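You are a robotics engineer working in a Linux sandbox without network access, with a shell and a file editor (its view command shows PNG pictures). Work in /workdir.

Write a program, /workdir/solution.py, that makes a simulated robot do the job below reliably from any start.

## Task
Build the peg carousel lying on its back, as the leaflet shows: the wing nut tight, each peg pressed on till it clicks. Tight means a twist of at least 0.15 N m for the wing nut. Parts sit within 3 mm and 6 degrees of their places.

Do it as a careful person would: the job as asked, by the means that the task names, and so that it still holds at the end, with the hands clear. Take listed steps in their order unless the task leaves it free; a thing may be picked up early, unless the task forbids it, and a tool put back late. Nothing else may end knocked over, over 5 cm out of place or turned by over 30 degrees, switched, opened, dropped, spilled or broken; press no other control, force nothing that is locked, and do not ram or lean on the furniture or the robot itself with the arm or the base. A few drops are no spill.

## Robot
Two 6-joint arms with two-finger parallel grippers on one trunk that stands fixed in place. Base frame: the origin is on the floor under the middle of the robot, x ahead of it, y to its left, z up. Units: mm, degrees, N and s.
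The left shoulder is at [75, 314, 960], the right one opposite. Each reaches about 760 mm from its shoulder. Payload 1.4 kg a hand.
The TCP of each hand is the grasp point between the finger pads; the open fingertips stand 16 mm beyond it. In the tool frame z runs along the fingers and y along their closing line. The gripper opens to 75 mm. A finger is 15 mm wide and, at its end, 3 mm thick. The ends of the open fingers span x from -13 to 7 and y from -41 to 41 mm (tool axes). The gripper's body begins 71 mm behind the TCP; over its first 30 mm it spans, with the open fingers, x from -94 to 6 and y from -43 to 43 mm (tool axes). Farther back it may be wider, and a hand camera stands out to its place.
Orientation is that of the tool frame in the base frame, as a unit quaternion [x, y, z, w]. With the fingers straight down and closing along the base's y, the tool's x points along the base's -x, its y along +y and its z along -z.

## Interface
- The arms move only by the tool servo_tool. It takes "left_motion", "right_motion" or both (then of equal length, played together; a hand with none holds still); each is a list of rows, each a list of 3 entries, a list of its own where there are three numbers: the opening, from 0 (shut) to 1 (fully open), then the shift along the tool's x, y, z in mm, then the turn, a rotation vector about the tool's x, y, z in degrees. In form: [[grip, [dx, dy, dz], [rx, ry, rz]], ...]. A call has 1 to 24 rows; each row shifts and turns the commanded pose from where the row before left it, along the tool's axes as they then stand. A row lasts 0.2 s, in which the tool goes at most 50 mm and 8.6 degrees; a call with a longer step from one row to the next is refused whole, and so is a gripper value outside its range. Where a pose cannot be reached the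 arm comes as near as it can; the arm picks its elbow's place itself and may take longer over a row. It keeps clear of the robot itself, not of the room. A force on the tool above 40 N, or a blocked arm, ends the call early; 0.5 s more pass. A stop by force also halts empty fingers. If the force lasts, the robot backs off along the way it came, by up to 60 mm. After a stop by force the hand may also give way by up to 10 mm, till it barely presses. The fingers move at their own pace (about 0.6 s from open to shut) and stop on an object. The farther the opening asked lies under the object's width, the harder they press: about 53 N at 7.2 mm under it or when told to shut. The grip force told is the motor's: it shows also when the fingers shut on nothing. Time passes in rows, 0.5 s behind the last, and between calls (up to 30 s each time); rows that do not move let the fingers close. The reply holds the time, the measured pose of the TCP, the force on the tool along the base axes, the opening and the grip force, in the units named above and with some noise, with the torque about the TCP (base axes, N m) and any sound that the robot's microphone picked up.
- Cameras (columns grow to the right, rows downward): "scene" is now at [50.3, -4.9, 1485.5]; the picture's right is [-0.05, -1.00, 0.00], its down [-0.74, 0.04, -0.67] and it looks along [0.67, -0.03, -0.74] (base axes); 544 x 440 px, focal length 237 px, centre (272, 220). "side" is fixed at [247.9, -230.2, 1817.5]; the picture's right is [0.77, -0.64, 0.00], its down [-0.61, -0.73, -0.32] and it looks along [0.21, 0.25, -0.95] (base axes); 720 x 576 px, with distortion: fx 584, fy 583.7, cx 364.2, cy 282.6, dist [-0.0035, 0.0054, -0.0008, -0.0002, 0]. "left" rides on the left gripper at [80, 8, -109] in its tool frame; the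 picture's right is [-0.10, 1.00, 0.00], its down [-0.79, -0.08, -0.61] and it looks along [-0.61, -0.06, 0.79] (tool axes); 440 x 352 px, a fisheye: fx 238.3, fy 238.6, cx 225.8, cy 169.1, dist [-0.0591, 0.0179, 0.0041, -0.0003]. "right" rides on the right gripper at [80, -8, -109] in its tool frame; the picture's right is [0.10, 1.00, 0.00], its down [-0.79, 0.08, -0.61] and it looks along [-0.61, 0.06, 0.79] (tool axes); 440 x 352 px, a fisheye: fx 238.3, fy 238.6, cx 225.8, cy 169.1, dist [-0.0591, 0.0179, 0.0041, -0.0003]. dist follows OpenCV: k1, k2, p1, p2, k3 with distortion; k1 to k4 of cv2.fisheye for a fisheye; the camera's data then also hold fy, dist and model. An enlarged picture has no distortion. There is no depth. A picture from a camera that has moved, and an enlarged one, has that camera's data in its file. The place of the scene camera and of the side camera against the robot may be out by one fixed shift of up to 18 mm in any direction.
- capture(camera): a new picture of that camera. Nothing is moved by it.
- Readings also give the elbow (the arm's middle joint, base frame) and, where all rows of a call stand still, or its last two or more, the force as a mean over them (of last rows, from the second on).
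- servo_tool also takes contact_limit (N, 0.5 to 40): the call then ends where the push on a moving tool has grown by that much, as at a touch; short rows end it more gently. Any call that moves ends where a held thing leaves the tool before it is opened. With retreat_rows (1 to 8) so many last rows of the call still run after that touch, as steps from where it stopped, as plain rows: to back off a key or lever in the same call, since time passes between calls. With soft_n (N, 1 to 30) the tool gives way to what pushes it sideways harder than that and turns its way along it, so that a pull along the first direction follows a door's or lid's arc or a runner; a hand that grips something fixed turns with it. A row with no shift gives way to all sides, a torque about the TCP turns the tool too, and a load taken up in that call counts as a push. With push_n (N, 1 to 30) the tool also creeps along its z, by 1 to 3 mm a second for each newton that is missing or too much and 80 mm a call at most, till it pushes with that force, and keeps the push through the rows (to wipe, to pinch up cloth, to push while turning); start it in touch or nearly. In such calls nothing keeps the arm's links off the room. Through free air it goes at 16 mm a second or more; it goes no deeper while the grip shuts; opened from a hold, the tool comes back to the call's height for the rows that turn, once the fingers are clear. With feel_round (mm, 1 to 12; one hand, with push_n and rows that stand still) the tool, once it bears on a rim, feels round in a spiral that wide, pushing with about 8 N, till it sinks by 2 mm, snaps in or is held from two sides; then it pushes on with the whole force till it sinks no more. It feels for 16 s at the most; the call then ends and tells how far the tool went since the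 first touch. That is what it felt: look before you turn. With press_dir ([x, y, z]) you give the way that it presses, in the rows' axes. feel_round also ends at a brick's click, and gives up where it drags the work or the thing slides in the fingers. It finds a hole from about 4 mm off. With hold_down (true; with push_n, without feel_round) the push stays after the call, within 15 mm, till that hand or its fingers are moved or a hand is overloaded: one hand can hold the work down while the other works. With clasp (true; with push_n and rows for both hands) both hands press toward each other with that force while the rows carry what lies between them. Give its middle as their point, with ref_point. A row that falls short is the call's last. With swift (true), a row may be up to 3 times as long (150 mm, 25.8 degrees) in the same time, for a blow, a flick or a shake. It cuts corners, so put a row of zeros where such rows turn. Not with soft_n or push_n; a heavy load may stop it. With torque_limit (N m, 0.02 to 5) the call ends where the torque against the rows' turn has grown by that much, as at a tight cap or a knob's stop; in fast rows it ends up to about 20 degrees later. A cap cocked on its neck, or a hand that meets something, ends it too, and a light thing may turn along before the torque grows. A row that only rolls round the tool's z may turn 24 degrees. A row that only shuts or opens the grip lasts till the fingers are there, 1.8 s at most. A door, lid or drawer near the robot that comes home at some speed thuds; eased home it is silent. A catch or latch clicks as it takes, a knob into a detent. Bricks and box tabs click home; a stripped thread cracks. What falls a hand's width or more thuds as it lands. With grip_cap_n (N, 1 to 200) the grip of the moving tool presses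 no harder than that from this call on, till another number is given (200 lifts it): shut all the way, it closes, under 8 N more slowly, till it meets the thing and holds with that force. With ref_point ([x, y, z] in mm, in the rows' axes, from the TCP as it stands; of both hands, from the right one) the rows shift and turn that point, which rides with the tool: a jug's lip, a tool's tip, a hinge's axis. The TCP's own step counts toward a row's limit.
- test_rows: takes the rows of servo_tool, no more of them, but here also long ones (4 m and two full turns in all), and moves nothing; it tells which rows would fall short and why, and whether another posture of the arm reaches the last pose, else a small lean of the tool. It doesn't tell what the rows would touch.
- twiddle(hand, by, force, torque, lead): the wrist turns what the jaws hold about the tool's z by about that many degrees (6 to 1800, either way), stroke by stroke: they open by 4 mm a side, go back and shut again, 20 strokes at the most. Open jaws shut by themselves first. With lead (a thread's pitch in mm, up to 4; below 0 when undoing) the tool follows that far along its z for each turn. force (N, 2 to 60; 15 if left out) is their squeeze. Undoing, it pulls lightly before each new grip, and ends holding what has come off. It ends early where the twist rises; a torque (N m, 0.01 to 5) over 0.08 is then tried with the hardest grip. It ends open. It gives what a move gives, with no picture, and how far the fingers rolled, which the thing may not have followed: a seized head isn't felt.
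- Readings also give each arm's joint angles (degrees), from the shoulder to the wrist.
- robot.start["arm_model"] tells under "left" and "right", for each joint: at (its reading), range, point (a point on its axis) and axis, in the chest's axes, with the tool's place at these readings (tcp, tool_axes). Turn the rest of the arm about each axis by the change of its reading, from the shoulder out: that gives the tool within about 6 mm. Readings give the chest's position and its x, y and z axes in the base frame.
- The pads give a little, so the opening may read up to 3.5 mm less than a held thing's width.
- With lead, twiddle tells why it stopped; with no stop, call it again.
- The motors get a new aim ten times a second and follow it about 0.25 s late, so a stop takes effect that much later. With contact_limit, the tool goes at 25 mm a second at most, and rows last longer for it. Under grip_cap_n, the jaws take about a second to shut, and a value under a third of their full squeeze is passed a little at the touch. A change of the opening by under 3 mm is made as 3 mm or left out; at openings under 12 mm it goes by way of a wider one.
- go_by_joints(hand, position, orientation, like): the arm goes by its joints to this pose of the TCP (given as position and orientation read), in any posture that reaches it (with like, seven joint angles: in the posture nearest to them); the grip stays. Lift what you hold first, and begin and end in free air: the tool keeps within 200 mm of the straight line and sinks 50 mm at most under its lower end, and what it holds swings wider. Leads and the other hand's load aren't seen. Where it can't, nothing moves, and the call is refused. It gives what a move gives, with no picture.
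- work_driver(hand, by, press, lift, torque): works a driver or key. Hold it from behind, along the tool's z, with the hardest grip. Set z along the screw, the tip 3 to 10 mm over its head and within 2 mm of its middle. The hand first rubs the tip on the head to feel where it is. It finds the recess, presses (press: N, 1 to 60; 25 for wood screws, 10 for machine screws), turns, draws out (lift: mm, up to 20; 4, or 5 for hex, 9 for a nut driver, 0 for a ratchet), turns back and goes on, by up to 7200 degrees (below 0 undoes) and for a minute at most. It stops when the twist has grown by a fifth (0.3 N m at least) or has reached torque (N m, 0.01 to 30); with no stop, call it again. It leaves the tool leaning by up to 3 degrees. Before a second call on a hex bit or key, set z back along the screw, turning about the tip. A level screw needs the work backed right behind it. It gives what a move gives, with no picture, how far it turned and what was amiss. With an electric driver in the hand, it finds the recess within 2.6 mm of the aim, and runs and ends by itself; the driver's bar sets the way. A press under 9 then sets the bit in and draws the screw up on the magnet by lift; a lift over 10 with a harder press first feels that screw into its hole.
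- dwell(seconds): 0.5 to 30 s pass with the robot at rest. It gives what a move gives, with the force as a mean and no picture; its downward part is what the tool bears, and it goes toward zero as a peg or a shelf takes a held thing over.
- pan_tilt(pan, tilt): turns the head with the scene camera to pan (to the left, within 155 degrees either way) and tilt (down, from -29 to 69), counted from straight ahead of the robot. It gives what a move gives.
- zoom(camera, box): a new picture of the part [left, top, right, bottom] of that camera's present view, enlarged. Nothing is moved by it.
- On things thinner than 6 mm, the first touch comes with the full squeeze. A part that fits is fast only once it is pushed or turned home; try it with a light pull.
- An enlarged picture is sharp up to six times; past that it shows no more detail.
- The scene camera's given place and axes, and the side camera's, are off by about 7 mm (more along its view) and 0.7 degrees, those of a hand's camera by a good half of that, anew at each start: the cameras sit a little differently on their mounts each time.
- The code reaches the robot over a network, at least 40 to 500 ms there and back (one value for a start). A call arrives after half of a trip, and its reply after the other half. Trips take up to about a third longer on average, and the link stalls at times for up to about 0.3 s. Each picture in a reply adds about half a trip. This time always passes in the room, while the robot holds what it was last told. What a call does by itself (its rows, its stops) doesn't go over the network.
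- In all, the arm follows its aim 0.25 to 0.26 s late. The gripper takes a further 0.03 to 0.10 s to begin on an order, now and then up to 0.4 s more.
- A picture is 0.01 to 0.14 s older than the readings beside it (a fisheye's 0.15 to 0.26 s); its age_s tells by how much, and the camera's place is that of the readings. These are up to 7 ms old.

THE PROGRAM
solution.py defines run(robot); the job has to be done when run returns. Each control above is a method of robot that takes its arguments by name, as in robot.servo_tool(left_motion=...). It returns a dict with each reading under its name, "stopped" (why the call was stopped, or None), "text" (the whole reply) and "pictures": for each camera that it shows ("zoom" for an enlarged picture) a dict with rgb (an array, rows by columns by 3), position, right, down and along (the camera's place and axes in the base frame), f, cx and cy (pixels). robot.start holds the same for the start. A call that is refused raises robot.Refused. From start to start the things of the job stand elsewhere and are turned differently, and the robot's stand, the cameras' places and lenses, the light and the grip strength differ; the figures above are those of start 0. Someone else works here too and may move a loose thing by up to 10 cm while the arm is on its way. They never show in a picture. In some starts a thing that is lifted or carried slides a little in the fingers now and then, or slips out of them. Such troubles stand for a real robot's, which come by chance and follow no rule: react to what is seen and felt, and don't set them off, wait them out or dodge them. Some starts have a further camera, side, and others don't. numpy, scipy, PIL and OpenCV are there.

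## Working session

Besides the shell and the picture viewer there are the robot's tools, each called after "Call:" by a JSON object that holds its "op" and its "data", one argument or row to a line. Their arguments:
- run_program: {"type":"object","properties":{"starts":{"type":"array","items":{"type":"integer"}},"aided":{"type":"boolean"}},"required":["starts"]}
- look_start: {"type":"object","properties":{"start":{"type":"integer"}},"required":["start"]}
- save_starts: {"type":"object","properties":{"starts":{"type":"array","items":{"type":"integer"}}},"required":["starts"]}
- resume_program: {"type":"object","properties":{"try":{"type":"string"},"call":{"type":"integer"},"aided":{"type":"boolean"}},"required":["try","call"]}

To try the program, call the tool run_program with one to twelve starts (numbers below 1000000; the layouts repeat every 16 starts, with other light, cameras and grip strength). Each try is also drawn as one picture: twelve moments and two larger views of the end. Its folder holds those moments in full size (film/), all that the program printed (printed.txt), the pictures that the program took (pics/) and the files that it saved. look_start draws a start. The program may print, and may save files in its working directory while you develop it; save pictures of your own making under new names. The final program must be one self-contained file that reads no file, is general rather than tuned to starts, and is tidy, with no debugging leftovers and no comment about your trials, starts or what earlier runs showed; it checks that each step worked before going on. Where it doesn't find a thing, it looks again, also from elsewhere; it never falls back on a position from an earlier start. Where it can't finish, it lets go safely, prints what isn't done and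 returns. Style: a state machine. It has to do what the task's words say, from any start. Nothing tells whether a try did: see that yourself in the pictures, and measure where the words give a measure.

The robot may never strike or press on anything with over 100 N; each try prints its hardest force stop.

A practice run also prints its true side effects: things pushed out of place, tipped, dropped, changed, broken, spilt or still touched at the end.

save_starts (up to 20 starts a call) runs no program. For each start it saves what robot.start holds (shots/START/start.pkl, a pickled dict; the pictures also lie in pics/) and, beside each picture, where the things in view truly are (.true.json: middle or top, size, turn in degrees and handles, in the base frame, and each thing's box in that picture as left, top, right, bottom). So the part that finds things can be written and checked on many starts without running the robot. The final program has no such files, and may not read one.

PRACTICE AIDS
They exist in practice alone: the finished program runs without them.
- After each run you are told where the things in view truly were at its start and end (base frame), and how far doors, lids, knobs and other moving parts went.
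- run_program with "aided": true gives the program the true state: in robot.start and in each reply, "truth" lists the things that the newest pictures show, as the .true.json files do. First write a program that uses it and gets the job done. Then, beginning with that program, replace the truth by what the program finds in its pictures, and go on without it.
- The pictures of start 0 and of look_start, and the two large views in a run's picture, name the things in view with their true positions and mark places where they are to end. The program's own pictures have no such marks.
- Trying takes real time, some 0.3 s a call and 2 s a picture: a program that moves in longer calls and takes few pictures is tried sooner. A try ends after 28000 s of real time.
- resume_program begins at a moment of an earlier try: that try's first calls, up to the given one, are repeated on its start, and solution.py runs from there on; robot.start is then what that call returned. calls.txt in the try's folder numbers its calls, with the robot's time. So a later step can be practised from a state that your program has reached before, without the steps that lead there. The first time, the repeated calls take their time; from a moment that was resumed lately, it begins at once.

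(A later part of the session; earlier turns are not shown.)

```bash
cd /workdir && cat src/j_job.py
```

```text
# ---------------------------------------------------------------------------------------------
# The state machine: each state is a method that returns the next one
# ---------------------------------------------------------------------------------------------
MOST_TROUBLES, MOST_SHIFTS, MOST_STROKES, MOST_PLANS = 6, 6, 36, 120
HOVER, FLEX = 4.5, 0.7
PEG_PRESSES, MOST_LEAD = (8, 13, 17, 20, 23, 26, 29, 32), 140.0
SEARCH_PLACES = np.array([(370, 330), (540, 330), (540, 110), (370, 110)])
TIGHT_TWIST, OVER_WINGS, MOST_CREEP = 0.23, 22.0, 15.0
MOST_SWING, LEAST_SWING, DRAG_SWING = 1.05, 0.65, 0.35
MOST_ROUNDS, SLACK, OVERRUN = 5, 70.0, 1.0
SLIDES = [pose((x, 0, z), about(1, swing)) for x in range(-12, 13, 4) for z in (-4, 0, 4) for swing in (-8, 0, 8)]
PEG_AIMS = (0.3, 0.3, 1.8, -1.2)


class Job:
    def __init__(self, robot):
        self.robot, self.table = robot, Table(robot)
        self.hands = {side: Hand(robot, side) for side in ("left", "right")}
        self.hand = self.hands["left"]
        self.task = self.step = self.part = self.held = self.base = self.turn = None
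        self.stroke = self.home = self.located = None
        self.arm_height, self.touch, self.gripped = TABLE_Z, 0.0, 0.0
        self.troubles = self.shifts = self.strokes = self.plans = self.rounds = 0
        self.twists, self.failed, self.shoved = [0.1], [], False
        self.slack, self.crooked = 0.0, []

    def run(self):
        state = self.survey
        state = DBG.get("state") or state  # dbg
        while state is not None:
            trace("STATE", state.__name__)  # dbg
            checkpoint(self, state)  # dbg
            try:
                state = state()
            except (Trouble, self.robot.Refused) as trouble:
                print(f"{state.__name__}: {trouble}")
                trace("TROUBLE", trouble)  # dbg
                self.troubles += 1
                state = self.recover if self.troubles < MOST_TROUBLES + 3 else None
        undone = [step.kind.name for step in self.table.steps if not step.done or step in self.table.unseen]
        undone += ["tightening the wing nut"] * (not self.table.tight)
        print("Not done: " + ", ".join(undone) if undone else "The carousel is built.")

    # ----- helpers ---------------------------------------------------------------------------
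    @property
    def height(self):
        """A height at which the hand in use, and what it holds, passes over everything."""
        return 850.0 if self.hand.side == "left" and self.table.pending(ARMS) else 905.0

    def site(self):
        return choose_site(self.hands.values() if not self.table.tight else [self.hands[PEGS.side]], self.table)

    def in_hand(self):
        return [(self.step.kind.shape, self.hand.tool @ self.held)] if self.part else []

    def sight(self, shape, guess, radius, others=(), turns=(0,), level=True):
        """Finds an upright thing with the camera of the hand in use."""
        others, fit = list(others) + self.in_hand(), Fit(guess)
        for radius in (radius, radius + 18):
            if not fit.good(0.5):
                view = self.hand.look(shape.around(guess, radius + 8))
                found = find_shape(view, shape, guess, radius, others, turns)
                if radius > 25 and found.good(0.4):
                    view = self.hand.look(shape.around(found.T, 8))
                    found = find_shape(view, shape, found.T, 4, others)
                fit = max(found, fit, key=Fit.merit)
        show(view, [(shape, fit.T)], f"sight {fit.share:.2f}", others)  # dbg
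        if not (fit.good(0.5) or fit.good(0.4, 300)):
            raise Trouble("a part is not where it was seen before")
        T = upright(self.hand.level_by(fit, guess[2, 3]), guess[2, 3]) if level else upright(fit.T, fit.T[2, 3])
        trace("sight", fit.share, fit.count, "raw", (fit.T - guess)[:3, 3], "now", (T - guess)[:2, 3], wrap(yaw_of(T) - yaw_of(guess)), "zero", self.hand.chain.zero)  # dbg
        return T

    def sight_hub(self, radius, turns=(-6, 0, 6)):
        table = self.table
        table.hub = self.sight(table.carousel(), table.hub, radius, turns=turns)

    def sight_nut(self, turns):
        table = self.table
        nut = self.sight(NUT, table.hub @ table.nut.place, 9, turns=turns, level=False)
        table.hub = flat(*nut[:2, 3], TABLE_Z, yaw_of(table.hub))
        table.nut.place = inv(table.hub) @ nut
        return nut

    def close_in(self, kind, grasp):
        """From just short of a grasp, goes in and grips."""
        hand = self.hand
        hand.move(hand.line(hand.chain.short_of(grasp, 17)), pace=0.2)
        hand.steer(hand.chain.short_of(grasp, 17), 2.0)
        joints = hand.chain.reaching(hand.joints, grasp[:3, 3])
        hand.move([joints], pace=0.12)
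        trace("descent", kind.name, hand.joints[2], (inv(grasp) @ hand.tool)[:3, 3], rotvec(inv(grasp) @ hand.tool), hand.joints - joints)  # dbg
        self.take(kind, hand.chain.forward(joints))

    def take(self, kind, grasp):
        hand = self.hand
        hand.steer(grasp, 1.2)
        trace("grasp error", (inv(grasp) @ hand.tool)[:3, 3], rotvec(inv(grasp) @ hand.tool))  # dbg
        hand.grip(0)
        self.gripped = hand.width
        trace("width", hand.width)  # dbg
        if not -4.5 < hand.width - kind.width < 2.5:
            raise Trouble(f"the fingers have missed the {kind.name}")

    def pick(self, kind, seats):
        """Takes the loose part that is easiest to bring to one of these seats. Tells whether there was any."""
        table, hand = self.table, self.hand
        parts, grasp = [part for part in table.loose if part.kind.shape is kind.shape], None
        while grasp is None:
            options = [(part, *choose_grasp(hand, table, kind, part, seats, self.failed)) for part in parts]
            if not any(np.isfinite(option[1]) for option in options):
                return False
            part, _, grasp, _, hand.opening = min(options, key=lambda o: o[1] + apart(o[0].T, table.hub) / 200)
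            parts.remove(part)
            hand.move(hand.route(backed_off(part.T @ grasp, 60), self.height))
            hand.reset_aim()
            seen = self.sight(kind.shape, part.T, 25, turns=kind.sways)
            table.correct((seen - part.T)[:3, 3])
            part.T = seen
            _, grasp, held, hand.opening = choose_grasp(hand, table, kind, part, seats, self.failed)
            trace("grasp", kind.name, part.T[:2, 3], _, hand.opening, grasp is not None and rotvec(grasp @ pose(turn=tool_turn(0).T)))  # dbg
        self.failed.append(grasp)
        if row_share(hand.tool, backed_off(part.T @ grasp, 50)) > 2.5:
            hand.move(hand.route(backed_off(part.T @ grasp, 50), self.height))
        near = hand.chain.short_of(part.T @ grasp, 28)
        hand.move(hand.line(backed_off(part.T @ grasp, 50), near), pace=0.5)
        hand.steer(near, 5.0)
        part.T = self.sight(kind.shape, part.T, 4, table.strewn(part))
        if apart(part.T, seen) > 12:
            raise Trouble(f"the {kind.name} has moved")
        self.close_in(kind, part.T @ grasp)
        table.loose.remove(part)
        self.part, self.held = part, held @ pose(((inv(hand.tool @ held) @ part.T)[:3, 3] * (1, 0, 1)))
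        return True

    def let_go(self, opening, back=30.0):
        hand = self.hand
        hand.relax()
        hand.grip(opening)
        self.held = self.part = None
        hand.clicked = False
        if back:
            hand.move(hand.line(shifted(hand.tool, back * UP)), pace=0.2)

    def grip_nut(self, least):
        """Takes the nut by its wings, at the first yaw from `least` on that fits them, and tells that yaw."""
        table, hand, (grasp, end) = self.table, self.hand, self.stroke
        nut = table.hub @ table.nut.place
        start = least + (yaw_of(nut) - least) % 180
        now = end + 90 + wrap(yaw_of(hand.tool @ inv(grasp)) - end - 90)
        over = nut[:3, 3] + OVER_WINGS * UP
        hand.move(hand.line(*(flat(*over, yaw) @ grasp for yaw in np.linspace(now, start, 12))), pace=0.85)
        hand.reset_aim()
        nut = self.sight_nut((-8, 0, 8))
        start += wrap(yaw_of(nut) - start, 180)
        hand.move(hand.line(*(flat(*nut[:3, 3] + z * UP, start) @ grasp for z in (OVER_WINGS - 4, 1))), pace=0.15)
        self.take(WINGS, flat(*nut[:3, 3], start) @ grasp)
        return start

    def turn_nut(self, start, goal):
        """Turns the nut, and yields the angle of each piece of the way.

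        The hand presses down, so that the table holds the carousel against the twist. The carousel
        creeps meanwhile, so the hand also leans toward where it stood at first."""
        hand, grasp = self.hand, self.stroke[0]
        axis = (hand.tool @ inv(grasp))[:3, 3]
        homeward = np.clip(self.home - axis, -8, 8) * (1, 1, 0) / 180
        trace("homeward", homeward * 180)  # dbg
        load = (inv(grasp)[:3, 3], -SCREW_PRESS * UP)
        hand.move([hand.joints] * 3, load=load)
        yaws = np.linspace(start, goal, int(abs(start - goal) / 36) + 2)
        for first, last in zip(yaws, yaws[1:]):
            way = [flat(*axis + abs(start - yaw) * homeward, yaw) @ grasp for yaw in np.linspace(first, last, 6)[1:]]
            hand.move([hand.chain.inverse(T) for T in way], 0.85, load)
            yield last - first

    def leave_nut(self):
        table, nut = self.table, self.hand.tool @ inv(self.stroke[0])
        table.nut.place = flat(*table.nut.place[:3, 3], yaw_of(inv(table.hub) @ nut))
        self.let_go(FULL_OPENING, OVER_WINGS + 3)

    def crooked_arms(self, least):
        """The arms that are swung aside by more than this angle, each with a hand that can get at it."""
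        hands = sorted(self.hands.values(), key=lambda hand: hand is not self.hand)
        pairs = [(choose_nudge(hands, self.table, arm)[0], arm)
                 for arm, swing in self.table.swings.items() if abs(swing) > least]
        return [(hand, arm) for first in hands for hand, arm in pairs if hand is first]

    @property
    def seat(self):
        carrier = self.step.carrier
        return self.base @ (inv(carrier.seat) if carrier else pose()) @ self.step.seat @ self.turn

    def measure_held(self, slack):
        """Finds the held part in a close picture, also where it has slid or swung between the pads."""
        hand, kind = self.hand, self.step.kind
        part, others = hand.tool @ self.held, self.table.built()
        view = hand.look(apply(part, kind.focus))
        fit = fit_shape(view, kind.shape, part, slack, others, (20, 12, 8, 5, 3, 2.5))
        if not fit.good(0.7):
            fit = max([fit] + [fit_shape(view, kind.shape, hand.tool @ slide @ self.held, kind.play, others,
                                         (12, 8, 5, 3, 2.5)) for slide in SLIDES], key=Fit.merit)
        show(view, [(kind.shape, fit.T)], f"held {fit.share:.2f}", others)  # dbg
        if not fit.good(0.46, 25):
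            raise Trouble(f"the {kind.name} is not to be seen in the fingers")
        trace("held", fit.share, fit.count, (inv(part) @ fit.T)[:3, 3], rotvec(inv(part) @ fit.T))  # dbg
        self.held = inv(hand.tool) @ fit.T

    def measure_hub(self, first):
        table, hand, others = self.table, self.hand, self.in_hand()
        if first:
            view = hand.look(HUB.around(table.hub, 24))
            fit = find_shape(view, table.carousel(), table.hub, 22, others, (-4, 0, 4), (10, 10, 3, 1, 1, 6))
            show(view, [(table.carousel(), fit.T)], f"first {fit.share:.2f}", others)  # dbg
            table.hub = fit.T
        view = hand.look(HUB.around(table.hub, 6))
        slack = (8, 8, 8, 3, 3, 6) if first else (6, 6, 3, 1, 1, 4)
        fit = find_shape(view, table.carousel(), table.hub, 4, others, (-4, 0, 4), slack)
        show(view, [(table.carousel(), fit.T)], f"hub {fit.share:.2f}", others)  # dbg
        trace("hub fit", fit.share, fit.count)  # dbg
        if not fit.good(0.38):
            raise Trouble("the hub is not where it was seen before")
        self.base = table.hub = hand.level_by(fit, TABLE_Z) if first else fit.T

    def find_arm(self, arm, guess, first):
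        """Finds a mounted arm. Its height is not taken from the picture, and its lengthwise place
        only where its end shows, which a peg close over it may hide."""
        others = self.in_hand() + self.table.built(arm)
        view = self.hand.look(apply(guess, ring(40 if first else 36, ARM_TOP, (ARM_STUD - 16, 0))))

        def best_fit(alongs, asides, slack):
            starts = [guess @ flat(along, aside / 2, 0, 0.3 * aside) for along in alongs for aside in asides]
            return max((fit_shape(view, ARM, T, (slack, 2, 0.1, 0.1, 0.1, 2), others, (12, 8, 5, 3, 2.5))
                        for T in starts), key=Fit.surplus)

        if first:
            fit = best_fit((0, -4, 4, -8, 8), range(-24, 25, 4), 2.0)
        else:
            fit, free = best_fit([0], (0, -3, 3), 0.2), best_fit((0, -2.5, 2.5), (0, -3, 3), 1.5)
            fit = free if free.surplus() > fit.surplus() + 6 else fit
        show(view, [(ARM, fit.T)], f"arm {fit.share:.2f}", others)  # dbg
        trace("arm fit", fit.share, fit.count, (inv(guess @ pose((96, 0, 17))) @ fit.T @ pose((96, 0, 17)))[:2, 3], yaw_of(inv(guess) @ fit.T))  # dbg
        if not fit.good(0.5, 30):
            raise Trouble("an arm is not where it was seen before")
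        return fit.T

    def measure_arm(self, first):
        """Finds the arm that is to carry the peg, which has some play in its slot."""
        table, arm = self.table, self.step.carrier
        T = self.find_arm(arm, upright(table.hub @ arm.place, self.arm_height), first)
        self.base = upright(T, self.arm_height)
        arm.place = arm.seat @ flat(0, 0, 0, np.clip(yaw_of(inv(table.hub @ arm.seat) @ T), -5, 5))
        self.step.place = arm.place @ inv(arm.seat) @ self.step.seat
        table.hub = upright(T @ inv(arm.place), TABLE_Z)

    def feel_arm(self, rise):
        """Takes in that touch has found the arm this much higher than it was thought."""
        self.arm_height = np.clip(self.arm_height + np.clip(rise, -3.5, 3.5), TABLE_Z - 5, TABLE_Z + 4)
        trace("feel", rise, "arm height", self.arm_height)  # dbg

    @property
    def offset(self):
        """The held part's pose from its seat."""
        return inv(self.seat) @ self.hand.tool @ self.held

    def measure(self, first=False, down=False):
        """Finds the held part and what it goes onto, unless it is down on an arm, which it then hides."""
        kind = self.step.kind
        self.measure_held(kind.play if first else np.minimum(kind.play, 1.0))
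        if not self.step.carrier:
            self.measure_hub(first)
        elif not down:
            self.measure_arm(first)
        trace("measure off", self.offset[:3, 3], rotvec(self.offset), "base", self.base[2, 3], np.degrees(self.base[:2, 2]), true_offset(self), "zero", self.hand.chain.zero)  # dbg

    def landing(self, height):
        """The turn of the shoulder alone that brings the part to this height over its seat, and its pose then."""
< truncated lines 278-365 >
... table.hub) < 25 else self.plan

    def make_room(self):
        """Pushes a tray a little aside, once, where the two leave the carousel too little room."""
        hand, self.shoved = self.hand, True
        start, way = choose_shove(hand, self.table)
        if start is None:
            return self.plan
        hand.opening = 0.0
        hand.move(hand.route(shifted(start, 30 * UP), self.height))
        hand.move(hand.line(shifted(start, 6 * UP)), pace=0.2)
        hand.steer(start, 2.0, (0, 0, FINGER_TIP))
        hand.move(hand.line(shifted(start, way)), pace=0.08)
        trace("shoved", (hand.tool - start)[:3, 3], hand.force)  # dbg
        hand.move(hand.line(shifted(hand.tool, 40 * UP - 0.15 * way)), pace=0.3)
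        hand.grip(FULL_OPENING)
        return self.survey

    def shift_hub(self):
        """Puts the hub where there is room, turned so that the next seats can be reached."""
        table, hand = self.table, self.hand
        self.shifts += 1
        if self.shifts > MOST_SHIFTS:
            raise Trouble("the hub will not stay within reach")
        kind, site = table.handle()[0], self.site()[0]
        grasp, turn = choose_shift(self.hands[self.step.kind.side], [hand], table, site)[1:]
        target = flat(*site, yaw_of(table.hub) + turn)
        trace("shift", hand.side, table.hub[:2, 3], yaw_of(table.hub), "to", target[:2, 3], yaw_of(target), "grasp", rotvec(grasp @ pose(turn=tool_turn(0).T)))  # dbg
        hand.opening = kind.opening
        hand.move(hand.route(backed_off(table.hub @ table.handle()[1] @ grasp, 32), self.height))
        hand.reset_aim()
        self.sight_hub(18)
        if kind is WINGS:
            self.sight_nut((-8, 0, 8))
        self.close_in(kind, table.hub @ table.handle()[1] @ grasp)
        grasp = inv(table.hub) @ hand.tool
        if table.riders():
            way = hub_way(table.hub, site, turn + 3.0 * np.sign(turn) * (kind is HUBS), 20) + [target]
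            hand.move(hand.line(*(shifted(hub, -1.0 * UP) @ grasp for hub in way)), pace=0.45)
        else:
            hand.move(hand.route(shifted(target, 12 * UP) @ grasp, hand.tool[2, 3] + 45), pace=0.5)
            hand.move(hand.line(shifted(target, -5 * UP) @ grasp), pace=0.08)
        table.hub = upright(hand.tool @ inv(grasp), TABLE_Z)
        self.let_go(kind.opening, 45)
        self.sight_hub(16, (-12, -6, 0, 6, 12))
        trace("hub off target", (inv(target) @ table.hub)[:2, 3], yaw_of(inv(target) @ table.hub))  # dbg
        return self.plan

    def fetch(self):
        """Takes a part for the step in hand."""
        kind = self.step.kind
        if not self.pick(kind, kind.variants(self.table.hub @ self.step.seat)):
            return self.rearrange
        self.task = self.carry
        return self.locate if kind is PEGS else self.carry

    def rearrange(self):
        """Takes a part that lies too awkwardly to be mounted from there, to lay it down in a better place."""
        table, hand, kind = self.table, self.hand, self.step.kind
        most = 9 + seat_cost(hand, kind, table.hub @ self.step.seat)
        places = free_places(hand, table, kind) if kind in SPARE else []
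        places = [T for T in places if fetch_cost(hand, table, kind, T) < most]
        if not (places and self.pick(SPARE[kind], places)):
            raise Trouble(f"no {kind.name} is to be had")
        self.troubles += 1
        self.task = self.put_back
        return self.put_back

    def carry(self):
        """Brings the part over its seat, high enough to see what is under it."""
        table, hand, kind = self.table, self.hand, self.step.kind
        seat, points = table.hub @ self.step.seat, obstacles(table.strewn())
        if step_cost(hand, table, table.hub, self.step, self.held) > (16 if kind is PEGS else 12) + 4 * self.shifts:
            return self.plan
        self.turn = min(kind.variants(pose()), key=lambda turn: [
            seat_strain(hand, kind, seat @ turn @ inv(self.held), near) for near in (points, None)])
        self.arm_height = TABLE_Z - 1
        hand.move(hand.route(shifted(seat @ self.turn, (kind.entry + kind.lookout) * UP) @ inv(self.held), self.height))
        return self.look_down

    def look_down(self):
        """From well above the seat, finds how the part lies in the fingers and where it has to go."""
        self.hand.reset_aim()
        self.measure(first=True)
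        return self.align

    def align(self):
        """Hovers so that lowering the shoulder alone will put the part on its pin or stud."""
        hand, kind = self.hand, self.step.kind
        meet = kind.entry + (PEG_AIMS[self.step.tries % len(PEG_AIMS)] if kind is PEGS else -1.0)
        for attempt in range(6):
            entry = self.seat @ pose((0, 0, meet))
            joints = hand.chain.inverse(entry @ inv(self.held))
            lever = np.linalg.norm((entry[:3, 3] - hand.chain.base)[:2]) - SHOULDER_OUT
            hover = hand.chain.forward(joints - SHOULDER * np.degrees((kind.entry + HOVER - meet) / lever))
            if row_share(hand.tool, hover) > 0.2:
                hand.move(hand.line(shifted(hover, 3 * UP)), pace=0.15)
            hand.steer(hover, 0.6 * kind.tolerance, apply(self.held, (0, 0, 0)))
            self.measure()
            off = self.landing(meet)[1]
            trace("landing", off[:2, 3], rotvec(off))  # dbg
            lined_up = np.linalg.norm(off[:2, 3]) < kind.tolerance * (1 + 0.15 * attempt)
            if lined_up and np.abs(rotvec(off)).max() < 2.5 and self.offset[2, 3] > kind.entry + 1.5:
                return self.insert
        raise Trouble(f"the {kind.name} will not line up")

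    def insert(self):
        """Lowers the part onto its pin or stud, and looks whether it has gone down."""
        hand, kind = self.hand, self.step.kind
        hand.clicked = False
        aim = hand.joints
        for turn in (self.landing(kind.entry - 4)[0] + FRICTION_BAND[1] + 0.3, 0.7, 0.7):
            if self.offset[2, 3] > kind.entry - 2:
                hand.send([aim + SHOULDER * turn * share for share in (1 / 3, 2 / 3, 1, 1, 1)])
                aim = aim + SHOULDER * turn
                trace("entered", self.offset[:3, 3], hand.force)  # dbg
        for push in (2, 6):
            if self.offset[2, 3] < kind.entry - 2 or kind is PEGS:
                hand.move(hand.line(shifted(hand.tool, (kind.rest - push - self.offset[2, 3]) * UP)), pace=0.05)
            self.measure(down=True)
            self.touch = self.offset[2, 3]
            if kind is PEGS or not kind.rest + 3.5 < self.touch < kind.entry - 3:
                break
        trace("force", hand.force)  # dbg
        if kind is PEGS:
            return self.press if self.touch < kind.entry + 1 else self.lift_off
        return self.release if self.touch < kind.rest + 3.5 else self.lift_off

    def lift_off(self):
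        """Lifts a part that has not gone home, to line it up again."""
        hand, kind = self.hand, self.step.kind
        if kind is PEGS:
            self.feel_arm(self.touch + FLEX - kind.entry)
        hand.move(hand.line(shifted(hand.tool, (kind.entry + kind.lookout - self.offset[2, 3]) * UP)), 0.15)
        self.step.tries += 1
        if self.step.tries % len(PEG_AIMS) == 0:
            self.table.awkward += [outer_end(self.table.hub, self.step)] * 2
            raise Trouble(f"the {kind.name} will not go down")
        return self.look_down

    def press(self):
        """Presses the peg harder and harder till it clicks."""
        hand = self.hand
        joints = hand.joints
        for force in PEG_PRESSES:
            aim = joints + hand.give(joints, self.held[:3, 3], -force * UP)
            if np.linalg.norm((hand.nominal.forward(aim) - hand.read)[:3, 3]) > MOST_LEAD:
                break
            hand.send([aim] * 3)
            trace("press", force, hand.force, self.offset[:3, 3])  # dbg
            if hand.clicked:
                return self.release
        hand.send([joints] * 3)
        self.measure(down=True)
        home = self.offset[2, 3] < self.touch - 6 and np.linalg.norm(self.offset[:2, 3]) < 3
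        return self.release if home else self.lift_off

    def release(self):
        """Lets go, and checks that the part has stayed on its seat."""
        table, hand, step = self.table, self.hand, self.step
        place = self.seat if step.carrier else hand.tool @ self.held
        self.let_go(step.kind.width + 16, 22)
        table.hub = upright(table.hub, TABLE_Z)
        if step is table.nut:
            step.place = inv(table.hub) @ upright(place, place[2, 3])
        view = hand.look(step.kind.shape.around(place, 8))
        fit = find_shape(view, step.kind.shape, place, 8, table.built(), slack=(4, 4, 4, 3, 3, 6))
        show(view, [(step.kind.shape, fit.T)], f"released {fit.share:.2f}", table.built())  # dbg
        trace("released", fit.share, fit.count, (inv(place) @ fit.T)[:3, 3], rotvec(inv(place) @ fit.T))  # dbg
        step.done = fit.good(0.5, 25) or step.kind is PEGS
        if not fit.good(0.5, 25):
            raise Trouble(f"the {step.kind.name} is not to be seen on its seat")
        self.troubles, self.shifts, self.failed = 0, 0, []
        return self.plan

    def reach_nut(self):
        """Brings the open fingers over the nut."""
        table, hand = self.table, self.hand
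        nut = table.hub @ table.nut.place
        grasp, end = self.stroke = choose_stroke([hand], nut[:3, 3])[1:]
        if grasp is None:
            return self.plan
        trace("stroke", hand.side, rotvec(grasp @ pose(turn=tool_turn(90).T)), end)  # dbg
        hand.opening = FULL_OPENING
        hand.move(hand.route(flat(*nut[:3, 3] + 30 * UP, end + 90) @ grasp, nut[2, 3] + 70))
        self.sight_hub(16)
        self.home = self.sight_nut(range(-90, 90, 10))[:3, 3]
        return self.slacken if self.slack else self.screw

    def screw(self):
        """One stroke that tightens the wing nut."""
        table, hand, end = self.table, self.hand, self.stroke[1]
        self.strokes += 1
        if self.strokes > MOST_STROKES:
            raise Trouble("the wing nut does not get tight")
        for _ in self.turn_nut(self.grip_nut(end + 10), end):
            self.twists.append(hand.twist)
            table.tight = hand.twist - np.median(self.twists) > TIGHT_TWIST
            if table.tight:
                break
        trace("twists", np.array(self.twists[-6:]) * 100, "force", hand.force)  # dbg
        self.leave_nut()
        if table.tight:
            return self.check_arms
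        return self.screw if apart(table.hub, pose(self.home)) < MOST_CREEP else self.plan

    def check_arms(self):
        """Looks whether the tight nut has clamped an arm askew. The nut is then to be undone a little or,
        if no hand can get at that arm, given another stroke, which turns the whole carousel."""
        following, self.troubles = self.survey(), 0
        if self.rounds < MOST_ROUNDS and any(abs(swing) > MOST_SWING for swing in self.table.swings.values()):
            self.table.tight, self.rounds = False, self.rounds + 1
            self.slack = SLACK * bool(self.crooked_arms(MOST_SWING))
        return following

    def slacken(self):
        """One stroke that undoes the nut, till the arms are free to be straightened.

        Tightening will drag the hub round a little under them, which is added to their swings."""
        table, end = self.table, self.stroke[1]
        start = self.grip_nut(end)
        goal = min(start + self.slack + 25, end + 190)
        self.slack = max(0.0, self.slack - sum(self.turn_nut(start, goal)))
        trace("undo", goal - start, self.hand.twist)  # dbg
        self.leave_nut()
        if self.slack:
            return self.slacken
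        following = self.survey()
        table.swings = {arm: swing + DRAG_SWING for arm, swing in table.swings.items()}
        self.crooked = self.crooked_arms(LEAST_SWING)
        return following

    def straighten(self):
        """Pushes the end of a crooked arm to the middle of its play, with one of the closing fingers."""
        table, (hand, arm) = self.table, self.crooked.pop(0)
        grasp = choose_nudge([hand], table, arm)[1]
        if grasp is None:
            return self.plan
        swing, side = flat(0, 0, 0, table.swings[arm]), np.sign(table.swings[arm])
        seat, grasp, hand.opening = table.hub @ arm.seat, shifted(grasp, (0, -3.5 * side, 0)), NUDGES.opening
        hand.move(hand.route(backed_off(seat @ grasp, 35), 830.0))
        hand.reset_aim()
        seat = self.find_arm(arm, seat @ swing, True) @ inv(swing)
        hand.move(hand.line(backed_off(seat @ grasp, 15)), pace=0.3)
        hand.steer(backed_off(seat @ grasp, 15), 2.0)
        hand.move(hand.line(seat @ grasp), pace=0.15)
        hand.steer(seat @ grasp, 1.5)
        seat = self.find_arm(arm, seat @ swing, True) @ inv(swing)
        aside = side * np.sign(grasp[1, 1]) * apply(inv(hand.tool) @ seat, NUDGES.pinch)[1]
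        hand.grip(NUDGES.width + 2 * max(aside + OVERRUN, 1.0))
        trace("nudge", table.swings[arm], aside, hand.opening, hand.width)  # dbg
        self.let_go(NUDGES.opening)
        return self.plan

    def put_back(self):
        """Sets the held part down on its tray."""
        hand, place = self.hand, choose_place(self.hand, self.table, self.part, self.held)
        trace("put back", self.part.T[:2, 3], yaw_of(self.part.T), "at", place[:2, 3], yaw_of(place), hand.chain.inverse(place @ inv(self.held)))  # dbg
        hand.move(hand.route(shifted(place, 12 * UP) @ inv(self.held), self.height))
        hand.steer(shifted(place, 12 * UP) @ inv(self.held), 1.0, self.held[:3, 3])
        hand.move(hand.line(shifted(place, -3 * UP) @ inv(self.held)), pace=0.05)
        self.let_go(hand.width + 16)
        return self.survey if self.troubles < MOST_TROUBLES else self.leave

    def recover(self):
        """After a trouble: keeps a part that is still held for one more look round, else frees the hand."""
        hand, self.slack, self.crooked = self.hand, 0.0, []
        hand.relax()
        if self.part and hand.width > self.gripped - 4:
            if self.part.kind is PEGS and hand.clicked:
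                return self.release
            return self.survey if self.troubles == 1 and self.task != self.put_back else self.put_back
        trace("TRUTH", [(t["name"], t["centre"], t["yaw"], t["tilt"]) for _, _, t in true_poses()])  # dbg
        if not hand.opening:
            self.let_go(hand.width + 16)
        return self.survey if self.troubles < MOST_TROUBLES else self.leave

    def inspect(self):
        """With the hands clear, looks whether every part is in its place."""
        following = self.survey()
        return following if self.table.pending() else None

    def leave(self):
        for hand in self.hands.values():
            hand.park(905.0)


def run(robot):
    Job(robot).run()
```

```bash
cd /workdir && cat src/a_head.py src/f_hand.py
```

```text
import itertools

import cv2
import numpy as np
from scipy import ndimage
from scipy.spatial import ConvexHull, KDTree
from scipy.spatial.transform import Rotation

# ---------------------------------------------------------------------------------------------
# Poses (4 x 4 matrices; mm and degrees)
# ---------------------------------------------------------------------------------------------
UP = np.array([0.0, 0.0, 1.0])


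def unit(v):
    v = np.asarray(v, float)
    return v / (np.linalg.norm(v, axis=-1, keepdims=True) + 1e-12)


def wrap(angle, period=360.0):
    return (angle + period / 2) % period - period / 2


def rot(vector):
    return Rotation.from_rotvec(vector, degrees=True).as_matrix()


def about(axis, angle):
    c, s = np.cos(np.radians(angle)), np.sin(np.radians(angle))
    i, j = (axis + 1) % 3, (axis + 2) % 3
    R = np.eye(3)
    R[i, i], R[i, j], R[j, i], R[j, j] = c, -s, s, c
    return R


def rotvec(matrix):
    return Rotation.from_matrix(matrix[:3, :3]).as_rotvec(degrees=True)


def pose(place=(0, 0, 0), turn=None):
    T = np.eye(4)
    T[:3, 3] = place
    if turn is not None:
        T[:3, :3] = turn
    return T


def flat(x, y, z, yaw):
    return pose((x, y, z), about(2, yaw))


def inv(T):
    return pose(-T[:3, :3].T @ T[:3, 3], T[:3, :3].T)


def apply(T, points):
    return np.asarray(points, float) @ T[:3, :3].T + T[:3, 3]


def shifted(T, by):
    return pose(T[:3, 3] + by, T[:3, :3])


def backed_off(T, by):
    return T @ pose((0, 0, -by))


def blend(A, B, share):
    return shifted(A @ pose(turn=rot(share * rotvec(inv(A) @ B))), share * (B[:3, 3] - A[:3, 3]))


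def apart(A, B):
    """The level distance between two poses."""
    return np.linalg.norm(A[:2, 3] - B[:2, 3])


def yaw_of(T):
    return np.degrees(np.arctan2(T[1, 0], T[0, 0]))


def upright(T, z):
    return flat(T[0, 3], T[1, 3], z, yaw_of(T))


def angle_between(a, b):
    return np.degrees(np.arccos(np.clip(unit(a) @ unit(b), -1, 1)))


def turn_onto(a, b):
    """The shortest rotation that takes direction a to direction b."""
    return rot(unit(np.cross(a, b)) * angle_between(a, b))


def heading(yaw):
    return np.array([np.cos(np.radians(yaw)), np.sin(np.radians(yaw)), 0.0])


def tool_turn(yaw, pitch=0.0, roll=0.0):
    """Fingers down, the camera looking toward `yaw`; a pitch leans the fingertips that way too."""
    return about(2, yaw) @ about(1, 180 - pitch) @ about(0, roll)


# ---------------------------------------------------------------------------------------------
# One arm with its gripper and camera. Its joints are soft, stick within a band round their
# aim, and read a few degrees off; `band` and `chain` hold what has been learned about that.
# ---------------------------------------------------------------------------------------------
FULL_OPENING = 75.0
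FRICTION_BAND = np.array([0.3, 1.3, 0.8, 0.6, 0.7, 0.6])
STIFFNESS = np.radians([80.0, 80.0, 80.0, 10.0, 10.0, 10.0])
MOST_LAG = np.array([6.0, 22.0, 22.0, 30.0, 14.0, 9.0])
SHOULDER = np.eye(6)[1]
PARKED = np.array([55.0, 0.0, 100.0, 80.0, 0.0, 0.0])
ZERO_DOUBT = np.array([0.4, 1.2, 1.2, 3.0, 2.0, 1.2])
ZERO_DRIFT = np.array([0.0, 0.08, 0.08, 0.15, 0.15, 0.05])
LEVEL_NOISE = np.array([0.7, 0.4, 0.4])


class Trouble(Exception):
    """A step did not go as it should."""


class Hand:
    def __init__(self, robot, side):
        self.robot, self.side = robot, side
        self.chain = self.nominal = Chain(robot.start["arm_model"][side]["point"][0])
        self.lens = robot.start["pictures"][side]
        self.doubt = np.diag(ZERO_DOUBT ** 2)
        self.band = np.array([FRICTION_BAND, FRICTION_BAND])
        self.clicked = False
        self.note(robot.start)
        self.aim = self.read
        self.levelled_at = self.joints
        self.opening = FULL_OPENING
        self.mount = inv(self.read) @ View(self.lens).camera
        self.mount_known = self.parked = False

    def note(self, reply):
        self.reply = reply  # dbg
        self.clicked |= any(sound in (reply.get("heard") or "") for sound in ("snap", "click"))
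        self.read = pose(reply[self.side + "_position"],
                         Rotation.from_quat(reply[self.side + "_orientation"]).as_matrix())
        self.joints = self.nominal.inverse(self.read)
        self.width = reply[self.side + "_width"]
        self.force = np.array(reply.get(self.side + "_mean force", reply[self.side + "_force"]))  # dbg
        self.twist = reply[self.side + "_torque"][2]
        self.angles = reply[self.side + "_joint angles"]
        return reply

    @property
    def tool(self):
        """The best estimate of where the tool truly is."""
        return self.chain.forward(self.joints)

    def send(self, targets):
        """Plays joint targets, one row each."""
        aims = [self.aim]
        for target in targets:
            last, aim = aims[-1], self.nominal.forward(limited(target))
            count = int(row_share(last, aim) / 0.95) + 1
            aims += [blend(last, aim, share) for share in np.arange(1, count + 1) / count]
        self.parked = False
        for first in range(0, len(aims) - 1, 24):
            way = aims[first:first + 25]
            steps = [inv(a) @ b for a, b in zip(way, way[1:])]
            rows = [[self.opening / FULL_OPENING, s[:3, 3].tolist(), rotvec(s).tolist()] for s in steps]
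            reply = self.note(self.robot.servo_tool(**{self.side + "_motion": rows}))
            self.aim = way[-1]
            log_call(self)  # dbg
            if reply["stopped"]:
                self.aim = self.read
                raise Trouble(reply["stopped"])
            if np.any(np.abs(self.nominal.inverse(self.aim) - self.joints) > MOST_LAG):
                self.aim = self.read
                self.reset_aim()
                raise Trouble("the arm does not follow its aim")

    def move(self, commands, pace=0.7, load=None):
        """Follows joint commands in short rows, aiming ahead of them by the friction and any load."""
        steps = [self.joints]
        for command in commands:
            for count in itertools.count(1):
                between = np.linspace(steps[-1], command, count + 1)
                way = [self.chain.forward(q) for q in between]
                if all(row_share(a, b) < pace for a, b in zip(way, way[1:])):
                    break
            steps += list(between[1:])
        lead, targets = np.zeros(6), []
        for last, step in zip(steps, steps[1:]):
            lead = np.clip(lead + 4 * (step - last), -FRICTION_BAND, FRICTION_BAND)
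            targets.append(step + lead + (self.give(step, *load) if load else 0))
        self.send(targets + [targets[-1], targets[-1] - lead])

    def nudge(self, step):
        """Turns joints by small angles with a pulse that just overcomes their friction."""
        start, which = self.joints, (np.int32(step > 0), np.arange(6))
        pulse = start + step + np.sign(step) * self.band[which]
        self.send([pulse, pulse, start + step])
        short = np.sign(step) * (start + step - self.joints)
        self.band[which] = np.clip(self.band[which] + 0.5 * short, 0.3 * FRICTION_BAND, 2.2 * FRICTION_BAND)

    def steer(self, goal, tolerance, point=(0, 0, 0)):
        """Brings a point of the tool close to its goal, the last bit with the wrist alone.

        What is left is an error in the direction in which the shoulder moves the point."""
        for _ in range(14):
            error = self.chain.inverse(goal) - self.joints
            levers = self.chain.levers(self.joints, point)[:3]
            miss = apply(goal, point) - apply(self.tool, point)
            step = error * (np.abs(error) > (np.inf,) * 5 + (0.4 + tolerance / 2,))
            lower, step[3], step[4] = np.linalg.solve(levers[:, FINE_JOINTS], miss - levers @ step)
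            lean = np.hypot((error - step)[1:4].sum() - lower, (error - step)[4])
            trace("  steer", miss, lower, lean, step[3:])  # dbg
            if lean > 0.8 + tolerance / 2:
                step = error * (np.abs(error) > (0.15, 0.15, 0.2, 0.3, 0.3, 0.4))
            elif abs(lower) > 0.22 + tolerance / 20:
                step[1] = lower
                step[3:5] *= np.abs(step[3:5]) > 0.3
            elif np.linalg.norm(levers @ step) > tolerance or step[5]:
                step[3:5] *= np.linalg.norm(levers * step, axis=0)[3:5] > tolerance / 2
            else:
                break
            self.nudge(step)

    def relax(self):
        """Aims at where the joints are, so that the tool neither presses nor pulls."""
        self.send([self.joints])

    def give(self, joints, point, force):
        """How far the joints must be aimed past their places for a point of the tool to exert this force."""
        return force @ self.chain.levers(joints, point)[:3] / np.radians(1000) / STIFFNESS

    def pressing(self, T, point, force):
        """The pose to aim at for a point of the tool to press down with this force."""
        joints = self.chain.inverse(T)
        return self.chain.forward(joints + self.give(joints, point, -force * UP))

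    def grip(self, opening):
        self.opening = min(opening, FULL_OPENING)
        self.send([self.nominal.inverse(self.aim)] * 2)

    def line(self, *goals):
        """Joint commands for straight moves through these poses."""
        commands = []
        for start, goal in zip((self.tool,) + goals, goals):
            count = int(row_share(start, goal) / 0.6) + 1
            commands += [self.chain.inverse(blend(start, goal, share)) for share in np.arange(1, count + 1) / count]
        return commands

    def raised(self, T, height):
        return self.chain.within_reach(shifted(T, UP * max(0.0, height - T[2, 3])))

    def rise(self, height):
        """Joint commands that go straight up, the fingers leaning only as late as the reach demands."""
        start = self.tool
        return self.line(*(self.raised(start, z) for z in np.linspace(start[2, 3], max(height, start[2, 3]), 4)))

    def route(self, goal, height):
        """Joint commands that go up to a height, across by the joints, and down to the goal."""
        commands = self.rise(height)
        down = [self.chain.inverse(self.raised(goal, z)) for z in np.linspace(max(height, goal[2, 3]), goal[2, 3], 4)]
        for q in np.linspace(commands[-1], down[0], int(np.abs(down[0] - commands[-1]).max() / 15) + 2)[1:]:
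            commands.append(self.chain.inverse(self.raised(self.chain.forward(q), height)))
        return commands + down[1:]

    def reset_aim(self):
        """Makes the commanded pose known again, which drifts over many rows. For free air only."""
        place = self.read
        self.note(self.robot.go_by_joints(hand=self.side, position=place[:3, 3].tolist(),
                                          orientation=Rotation.from_matrix(place[:3, :3]).as_quat().tolist(),
                                          like=list(self.angles)))
        self.aim = place
        trace("reset", self.joints - self.nominal.inverse(place), self.reply["clock"])  # dbg

    def park(self, height):
        """Moves the hand out of the head's view, open unless it holds something."""
        if not self.parked:
            self.opening = FULL_OPENING * bool(self.opening)
            self.move(self.route(self.chain.forward(PARKED * (np.sign(self.chain.base[1]), 1, 1, 1, 1, 1)), height))
            self.parked = True

    def look(self, points):
        """An enlarged picture that holds these points."""
        camera = self.tool @ self.mount
        reply = self.robot.zoom(camera=self.side, box=zoom_box(self.lens, apply(inv(camera), points)))
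        view = View(reply["pictures"]["zoom"], camera)
        view.screens = [(PALM, self.tool)] + [(finger, self.tool @ pose((0, side * self.width / 2, 0)))
                                              for side, finger in FINGERS.items()]
        return view

    def find_fingers(self):
        """Corrects the camera's place on the hand by where its picture shows the open fingers."""
        view = self.look(apply(self.tool, [(6, y, z) for y in (-55, 55) for z in (30, -45)]))
        view.screens = []
        fit = fit_shape(view, OPEN_FINGERS, self.tool, (4, 4, 4, 0.3, 0.3, 0.3), reaches=(30, 20, 12, 8, 5, 3))
        if fit.good(0.6):
            self.mount, self.mount_known = inv(fit.T) @ view.camera, fit.share > 0.8
        trace("mount", self.mount[:3, 3], fit.share)  # dbg

    def level_by(self, fit, z):
        """Learns the joints' zero errors from a fitted part that is known to stand upright at height z."""
        seen = inv(self.tool) @ fit.T

        def misfit(zero):
            T = Chain(self.nominal.base, zero).forward(self.joints) @ seen
            return np.r_[T[2, 3] - z, np.degrees(T[:2, 2])]

        R = fit.T[:3, :3]
        pick = np.zeros((3, 6))
        pick[0, :3], pick[1, 3:], pick[2, 3:] = R[2], R[1], -R[0]
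        noise = 3 * pick @ fit.spread @ pick.T + np.diag(LEVEL_NOISE ** 2)
        moved = min(np.abs(self.joints - self.levelled_at).max() / 40, 1.0)
        self.doubt += np.diag(ZERO_DRIFT ** 2) * moved
        zero = self.chain.zero
        J = np.array([misfit(zero + step) - misfit(zero) for step in np.eye(6)]).T
        gain = self.doubt @ J.T @ np.linalg.inv(J @ self.doubt @ J.T + noise)
        self.chain = Chain(self.nominal.base, zero - gain @ misfit(zero))
        self.doubt = (np.eye(6) - gain @ J) @ self.doubt
        self.levelled_at = self.joints
        return self.tool @ seen


def row_share(a, b):
    """How much of the longest row of servo_tool the step from pose a to pose b takes."""
    step = inv(a) @ b
    turn = np.degrees(np.arccos(np.clip((np.trace(step[:3, :3]) - 1) / 2, -1, 1)))
    return max(np.linalg.norm(step[:3, 3]) / 50, turn / 8.6)
```

```bash
cd /workdir && sed -n 275,368p src/j_job.py; grep -n "released" runs/064_start*/log.txt | awk '{print $0}' | cut -c1-200 | grep -E "released 0\.[0-5]" 
```

```text
    def landing(self, height):
        """The turn of the shoulder alone that brings the part to this height over its seat, and its pose then."""
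        hand = self.hand
        turns = np.arange(-5, 8, 0.05)
        poses = [inv(self.seat) @ hand.chain.forward(hand.joints + turn * SHOULDER) @ self.held
                 for turn in turns]
        best = int(np.argmin([abs(T[2, 3] - height) for T in poses]))
        return turns[best], poses[best]

    # ----- states ----------------------------------------------------------------------------
    def survey(self):
        """With both hands aside, finds everything with the head's camera."""
        for hand in self.hands.values():
            hand.park(905.0)
            if hand.opening and not hand.mount_known:
                hand.find_fingers()
        self.located = None
        return self.plan if self.table.survey(self.part and self.part.kind) else self.search

    def search(self):
        """Looks for what the head has not found with the hands' cameras, from over the table."""
        views = []
        for hand in self.hands.values():
            for x, y in SEARCH_PLACES * (1, np.sign(hand.chain.base[1])):
                over = pose((x, y, TABLE_Z), tool_turn(0, 15))
                hand.move(hand.route(hand.chain.within_reach(backed_off(over, 185)), 905.0))
                views.append(hand.look(ring(140, TABLE_Z, (x, y))))
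            hand.park(905.0)
        if not self.table.survey(self.part and self.part.kind, views):
            raise Trouble("the hub or the next part is nowhere to be seen standing")
        return self.plan

    def plan(self):
        """Chooses the next task and the hand for it."""
        table = self.table
        self.plans += 1
        if self.plans > MOST_PLANS:
            self.troubles = max(self.troubles, MOST_TROUBLES)
            raise Trouble("the job makes no headway")
        if self.crooked:
            hand, self.task = self.crooked[0][0], self.straighten
        elif table.nut.done and not table.tight:
            self.step, self.task = table.nut, self.reach_nut
            hand = choose_stroke(self.hands.values(), (table.hub @ table.nut.place)[:3, 3])[0]
            if hand is None:
                worker = self.hands[NUTS.side]
                hand, self.task = choose_shift(worker, self.hands.values(), table, self.site()[0])[0], self.shift_hub
        elif table.pending():
            kind = table.pending()[0].kind
            hand, self.task = self.hands[kind.side], self.fetch
            options = table.pending(kind) if kind is PEGS else table.pending()[:1]
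            held = self.held if self.part and self.part.kind is kind else None
            costs = [step_cost(hand, table, table.hub, step, held) for step in options]
            self.step = options[int(np.argmin(costs))]
            site, loss = self.site()
            trace("plan", kind.name, np.array(costs), table.hub[:2, 3], yaw_of(table.hub), "site", site[:2], loss, "edge", table.edge)  # dbg
            patience = self.shifts + bool(self.part)
            ill_placed = kind in (ARMS, DISCS) and loss > (60 if table.riders() else 12) + 20 * patience
            if not (self.shoved or table.riders()) and tray_gap(table.trays, site) < LEAST_ROOM:
                self.task = self.make_room
            elif (ill_placed and apart(pose(site), table.hub) > 10) or min(costs) > 6 + 4 * patience:
                hand, self.task = choose_shift(hand, self.hands.values(), table, site)[0], self.shift_hub
            elif held is not None:
                self.task = self.carry
        else:
            return self.inspect
        if self.part and self.task != self.carry:
            hand, self.task = self.hand, self.put_back
        if hand is not self.hand:
            self.hand.park(905.0)
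            self.hand = hand
        return self.task if self.located is hand else self.locate

    def locate(self):
        """Finds the hub with the hand's own camera, which ties the head's view to that hand."""
        table, hand, before = self.table, self.hand, self.table.hub
        poses = [pose(before[:3, 3], tool_turn(yaw, pitch)) @ pose((-15, 0, 0))
                 for yaw in ALL_ROUND for pitch in (0, 12, 24, 36)]
        poses = [backed_off(T, (T[2, 3] - self.height) / T[2, 2]) for T in poses]
        hand.move(hand.route(min(poses, key=lambda T: strain(hand, T) + angle_between(-UP, T[:3, 2]) / 10
                                 + abs(hand.chain.inverse(T)[5]) / 50), self.height))
        hand.reset_aim()
        self.sight_hub(48)
        if self.located is not hand:
            table.head_errors.clear()
            table.correct((table.hub - before)[:3, 3])
        if table.nut.done and not self.part:
            self.sight_nut(NUTS.sways)
        self.located = hand
        return self.task if apart(before, table.hub) < 25 else self.plan

    def make_room(self):
        """Pushes a tray a little aside, once, where the two leave the carousel too little room."""
runs/064_start185/log.txt:311:[271] released 0.39 185 [ 1.7  1.1 -0.2] [-0.5  0.3  0.7]
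runs/064_start190/log.txt:154:[133] released 0.57 213 [ 0.2 -0.6  1.2] [-0.7 -0.2 -0.2]
runs/064_start190/log.txt:195:[165] released 0.46 211 [-10.4   1.2   4.2] [-2.2  0.9 -0.9]
runs/064_start190/log.txt:251:[211] released 0.41 183 [-1.1  1.1 -0.7] [-0.2 -2.3  0.7]
runs/064_start198/log.txt:300:[251] released 0.47 174 [ 7.7  0.9 -4.3] [-0.1 -1.7  0.2]
```

```bash
cd /workdir && cat tools/multi.py | head -40; ls runs/064_start185 | head; ls runs | tail -30
```

```text
import sys,glob; sys.path.insert(0,'/workdir/dev')
from lib import *
# multi.py RUN start:call ...   (last dbg picture at or before the call)
ims=[]; sc=float([a[2:] for a in sys.argv if a.startswith('-x')][0]) if any(a.startswith('-x') for a in sys.argv) else 0.7
for a in [a for a in sys.argv[2:] if not a.startswith('-')]:
    s,n=a.split(':'); fs=[f for f in sorted(glob.glob(f'/workdir/runs/{sys.argv[1]}_start{s}/dbg_*.pkl')) if int(f.split('dbg_')[1][:4])<=int(n)]
    v,items,others,tag=unshow(fs[-1]); im=draw(v,items,sc,others); cv2.putText(im,f'{a} {tag}',(4,14),0,0.5,(255,0,0),1); ims.append(im)
save(ims,'/workdir/v/a.png',min(len(ims),int(1600/max(i.shape[1] for i in ims))))
calls.pkl
calls.txt
ck_0000.pkl
ck_0011.pkl
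ck_0016.pkl
ck_0024.pkl
ck_0033.pkl
ck_0038.pkl
ck_0055.pkl
ck_0057.pkl
054_start180
055_start180
056_start180
057_start180
058_start180
059_start180
060_start148
060_start150
060_start153
060_start180
061_start185
061_start186
061_start189
061_start190
061_start191
061_start192
061_start193
061_start194
061_start195
061_start196
061_start197
061_start198
062_start198
063_start153
064_start185
064_start186
064_start187
064_start190
064_start196
064_start198
```

```bash
cd /workdir && python tools/multi.py 064 185:271 190:165 190:211 198:251 -x0.8; grep -h "released" runs/064_start*/log.txt runs/060_start*/log.txt | awk '{print $3}' | sort -n | tr '\n' ' '
```

```text
0.39 0.41 0.46 0.47 0.53 0.57 0.60 0.61 0.62 0.62 0.63 0.64 0.64 0.65 0.67 0.68 0.68 0.68 0.69 0.70 0.71 0.73 0.73 0.73 0.74 0.75 0.75 0.75 0.77 0.77 0.77 0.77 0.78 0.78 0.80 0.80 0.81 0.81 0.81 0.82 0.82 0.83 0.83 0.83 0.83 0.84 0.84 0.84 0.85 0.85 0.85 0.85 0.85 0.85 0.85 0.86 0.86 0.86 0.86 0.86 0.86 0.87 0.87 0.87 0.87 0.87 0.87 0.87 0.87 0.87 0.88 0.88 0.88 0.88 0.88 0.88 0.89 0.89 0.89 0.89 0.89 0.89 0.89 0.89 0.89 0.89 0.90 0.90 0.90 0.90 0.90 0.90 0.91 0.91 0.91 0.92 0.92 0.92 0.92 0.93 0.93 0.93 0.93 0.93 0.93 0.94 0.94 0.94 0.94 0.95 0.95 0.95 0.95 0.96 0.96 0.96 0.96 0.97 0.97 0.97 0.97 0.97 0.98 0.98 0.98 0.98 0.98 0.98 0.99 0.99 0.99 0.99 0.99 0.99 0.99 0.99 0.99 0.99 1.00 1.00 
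```

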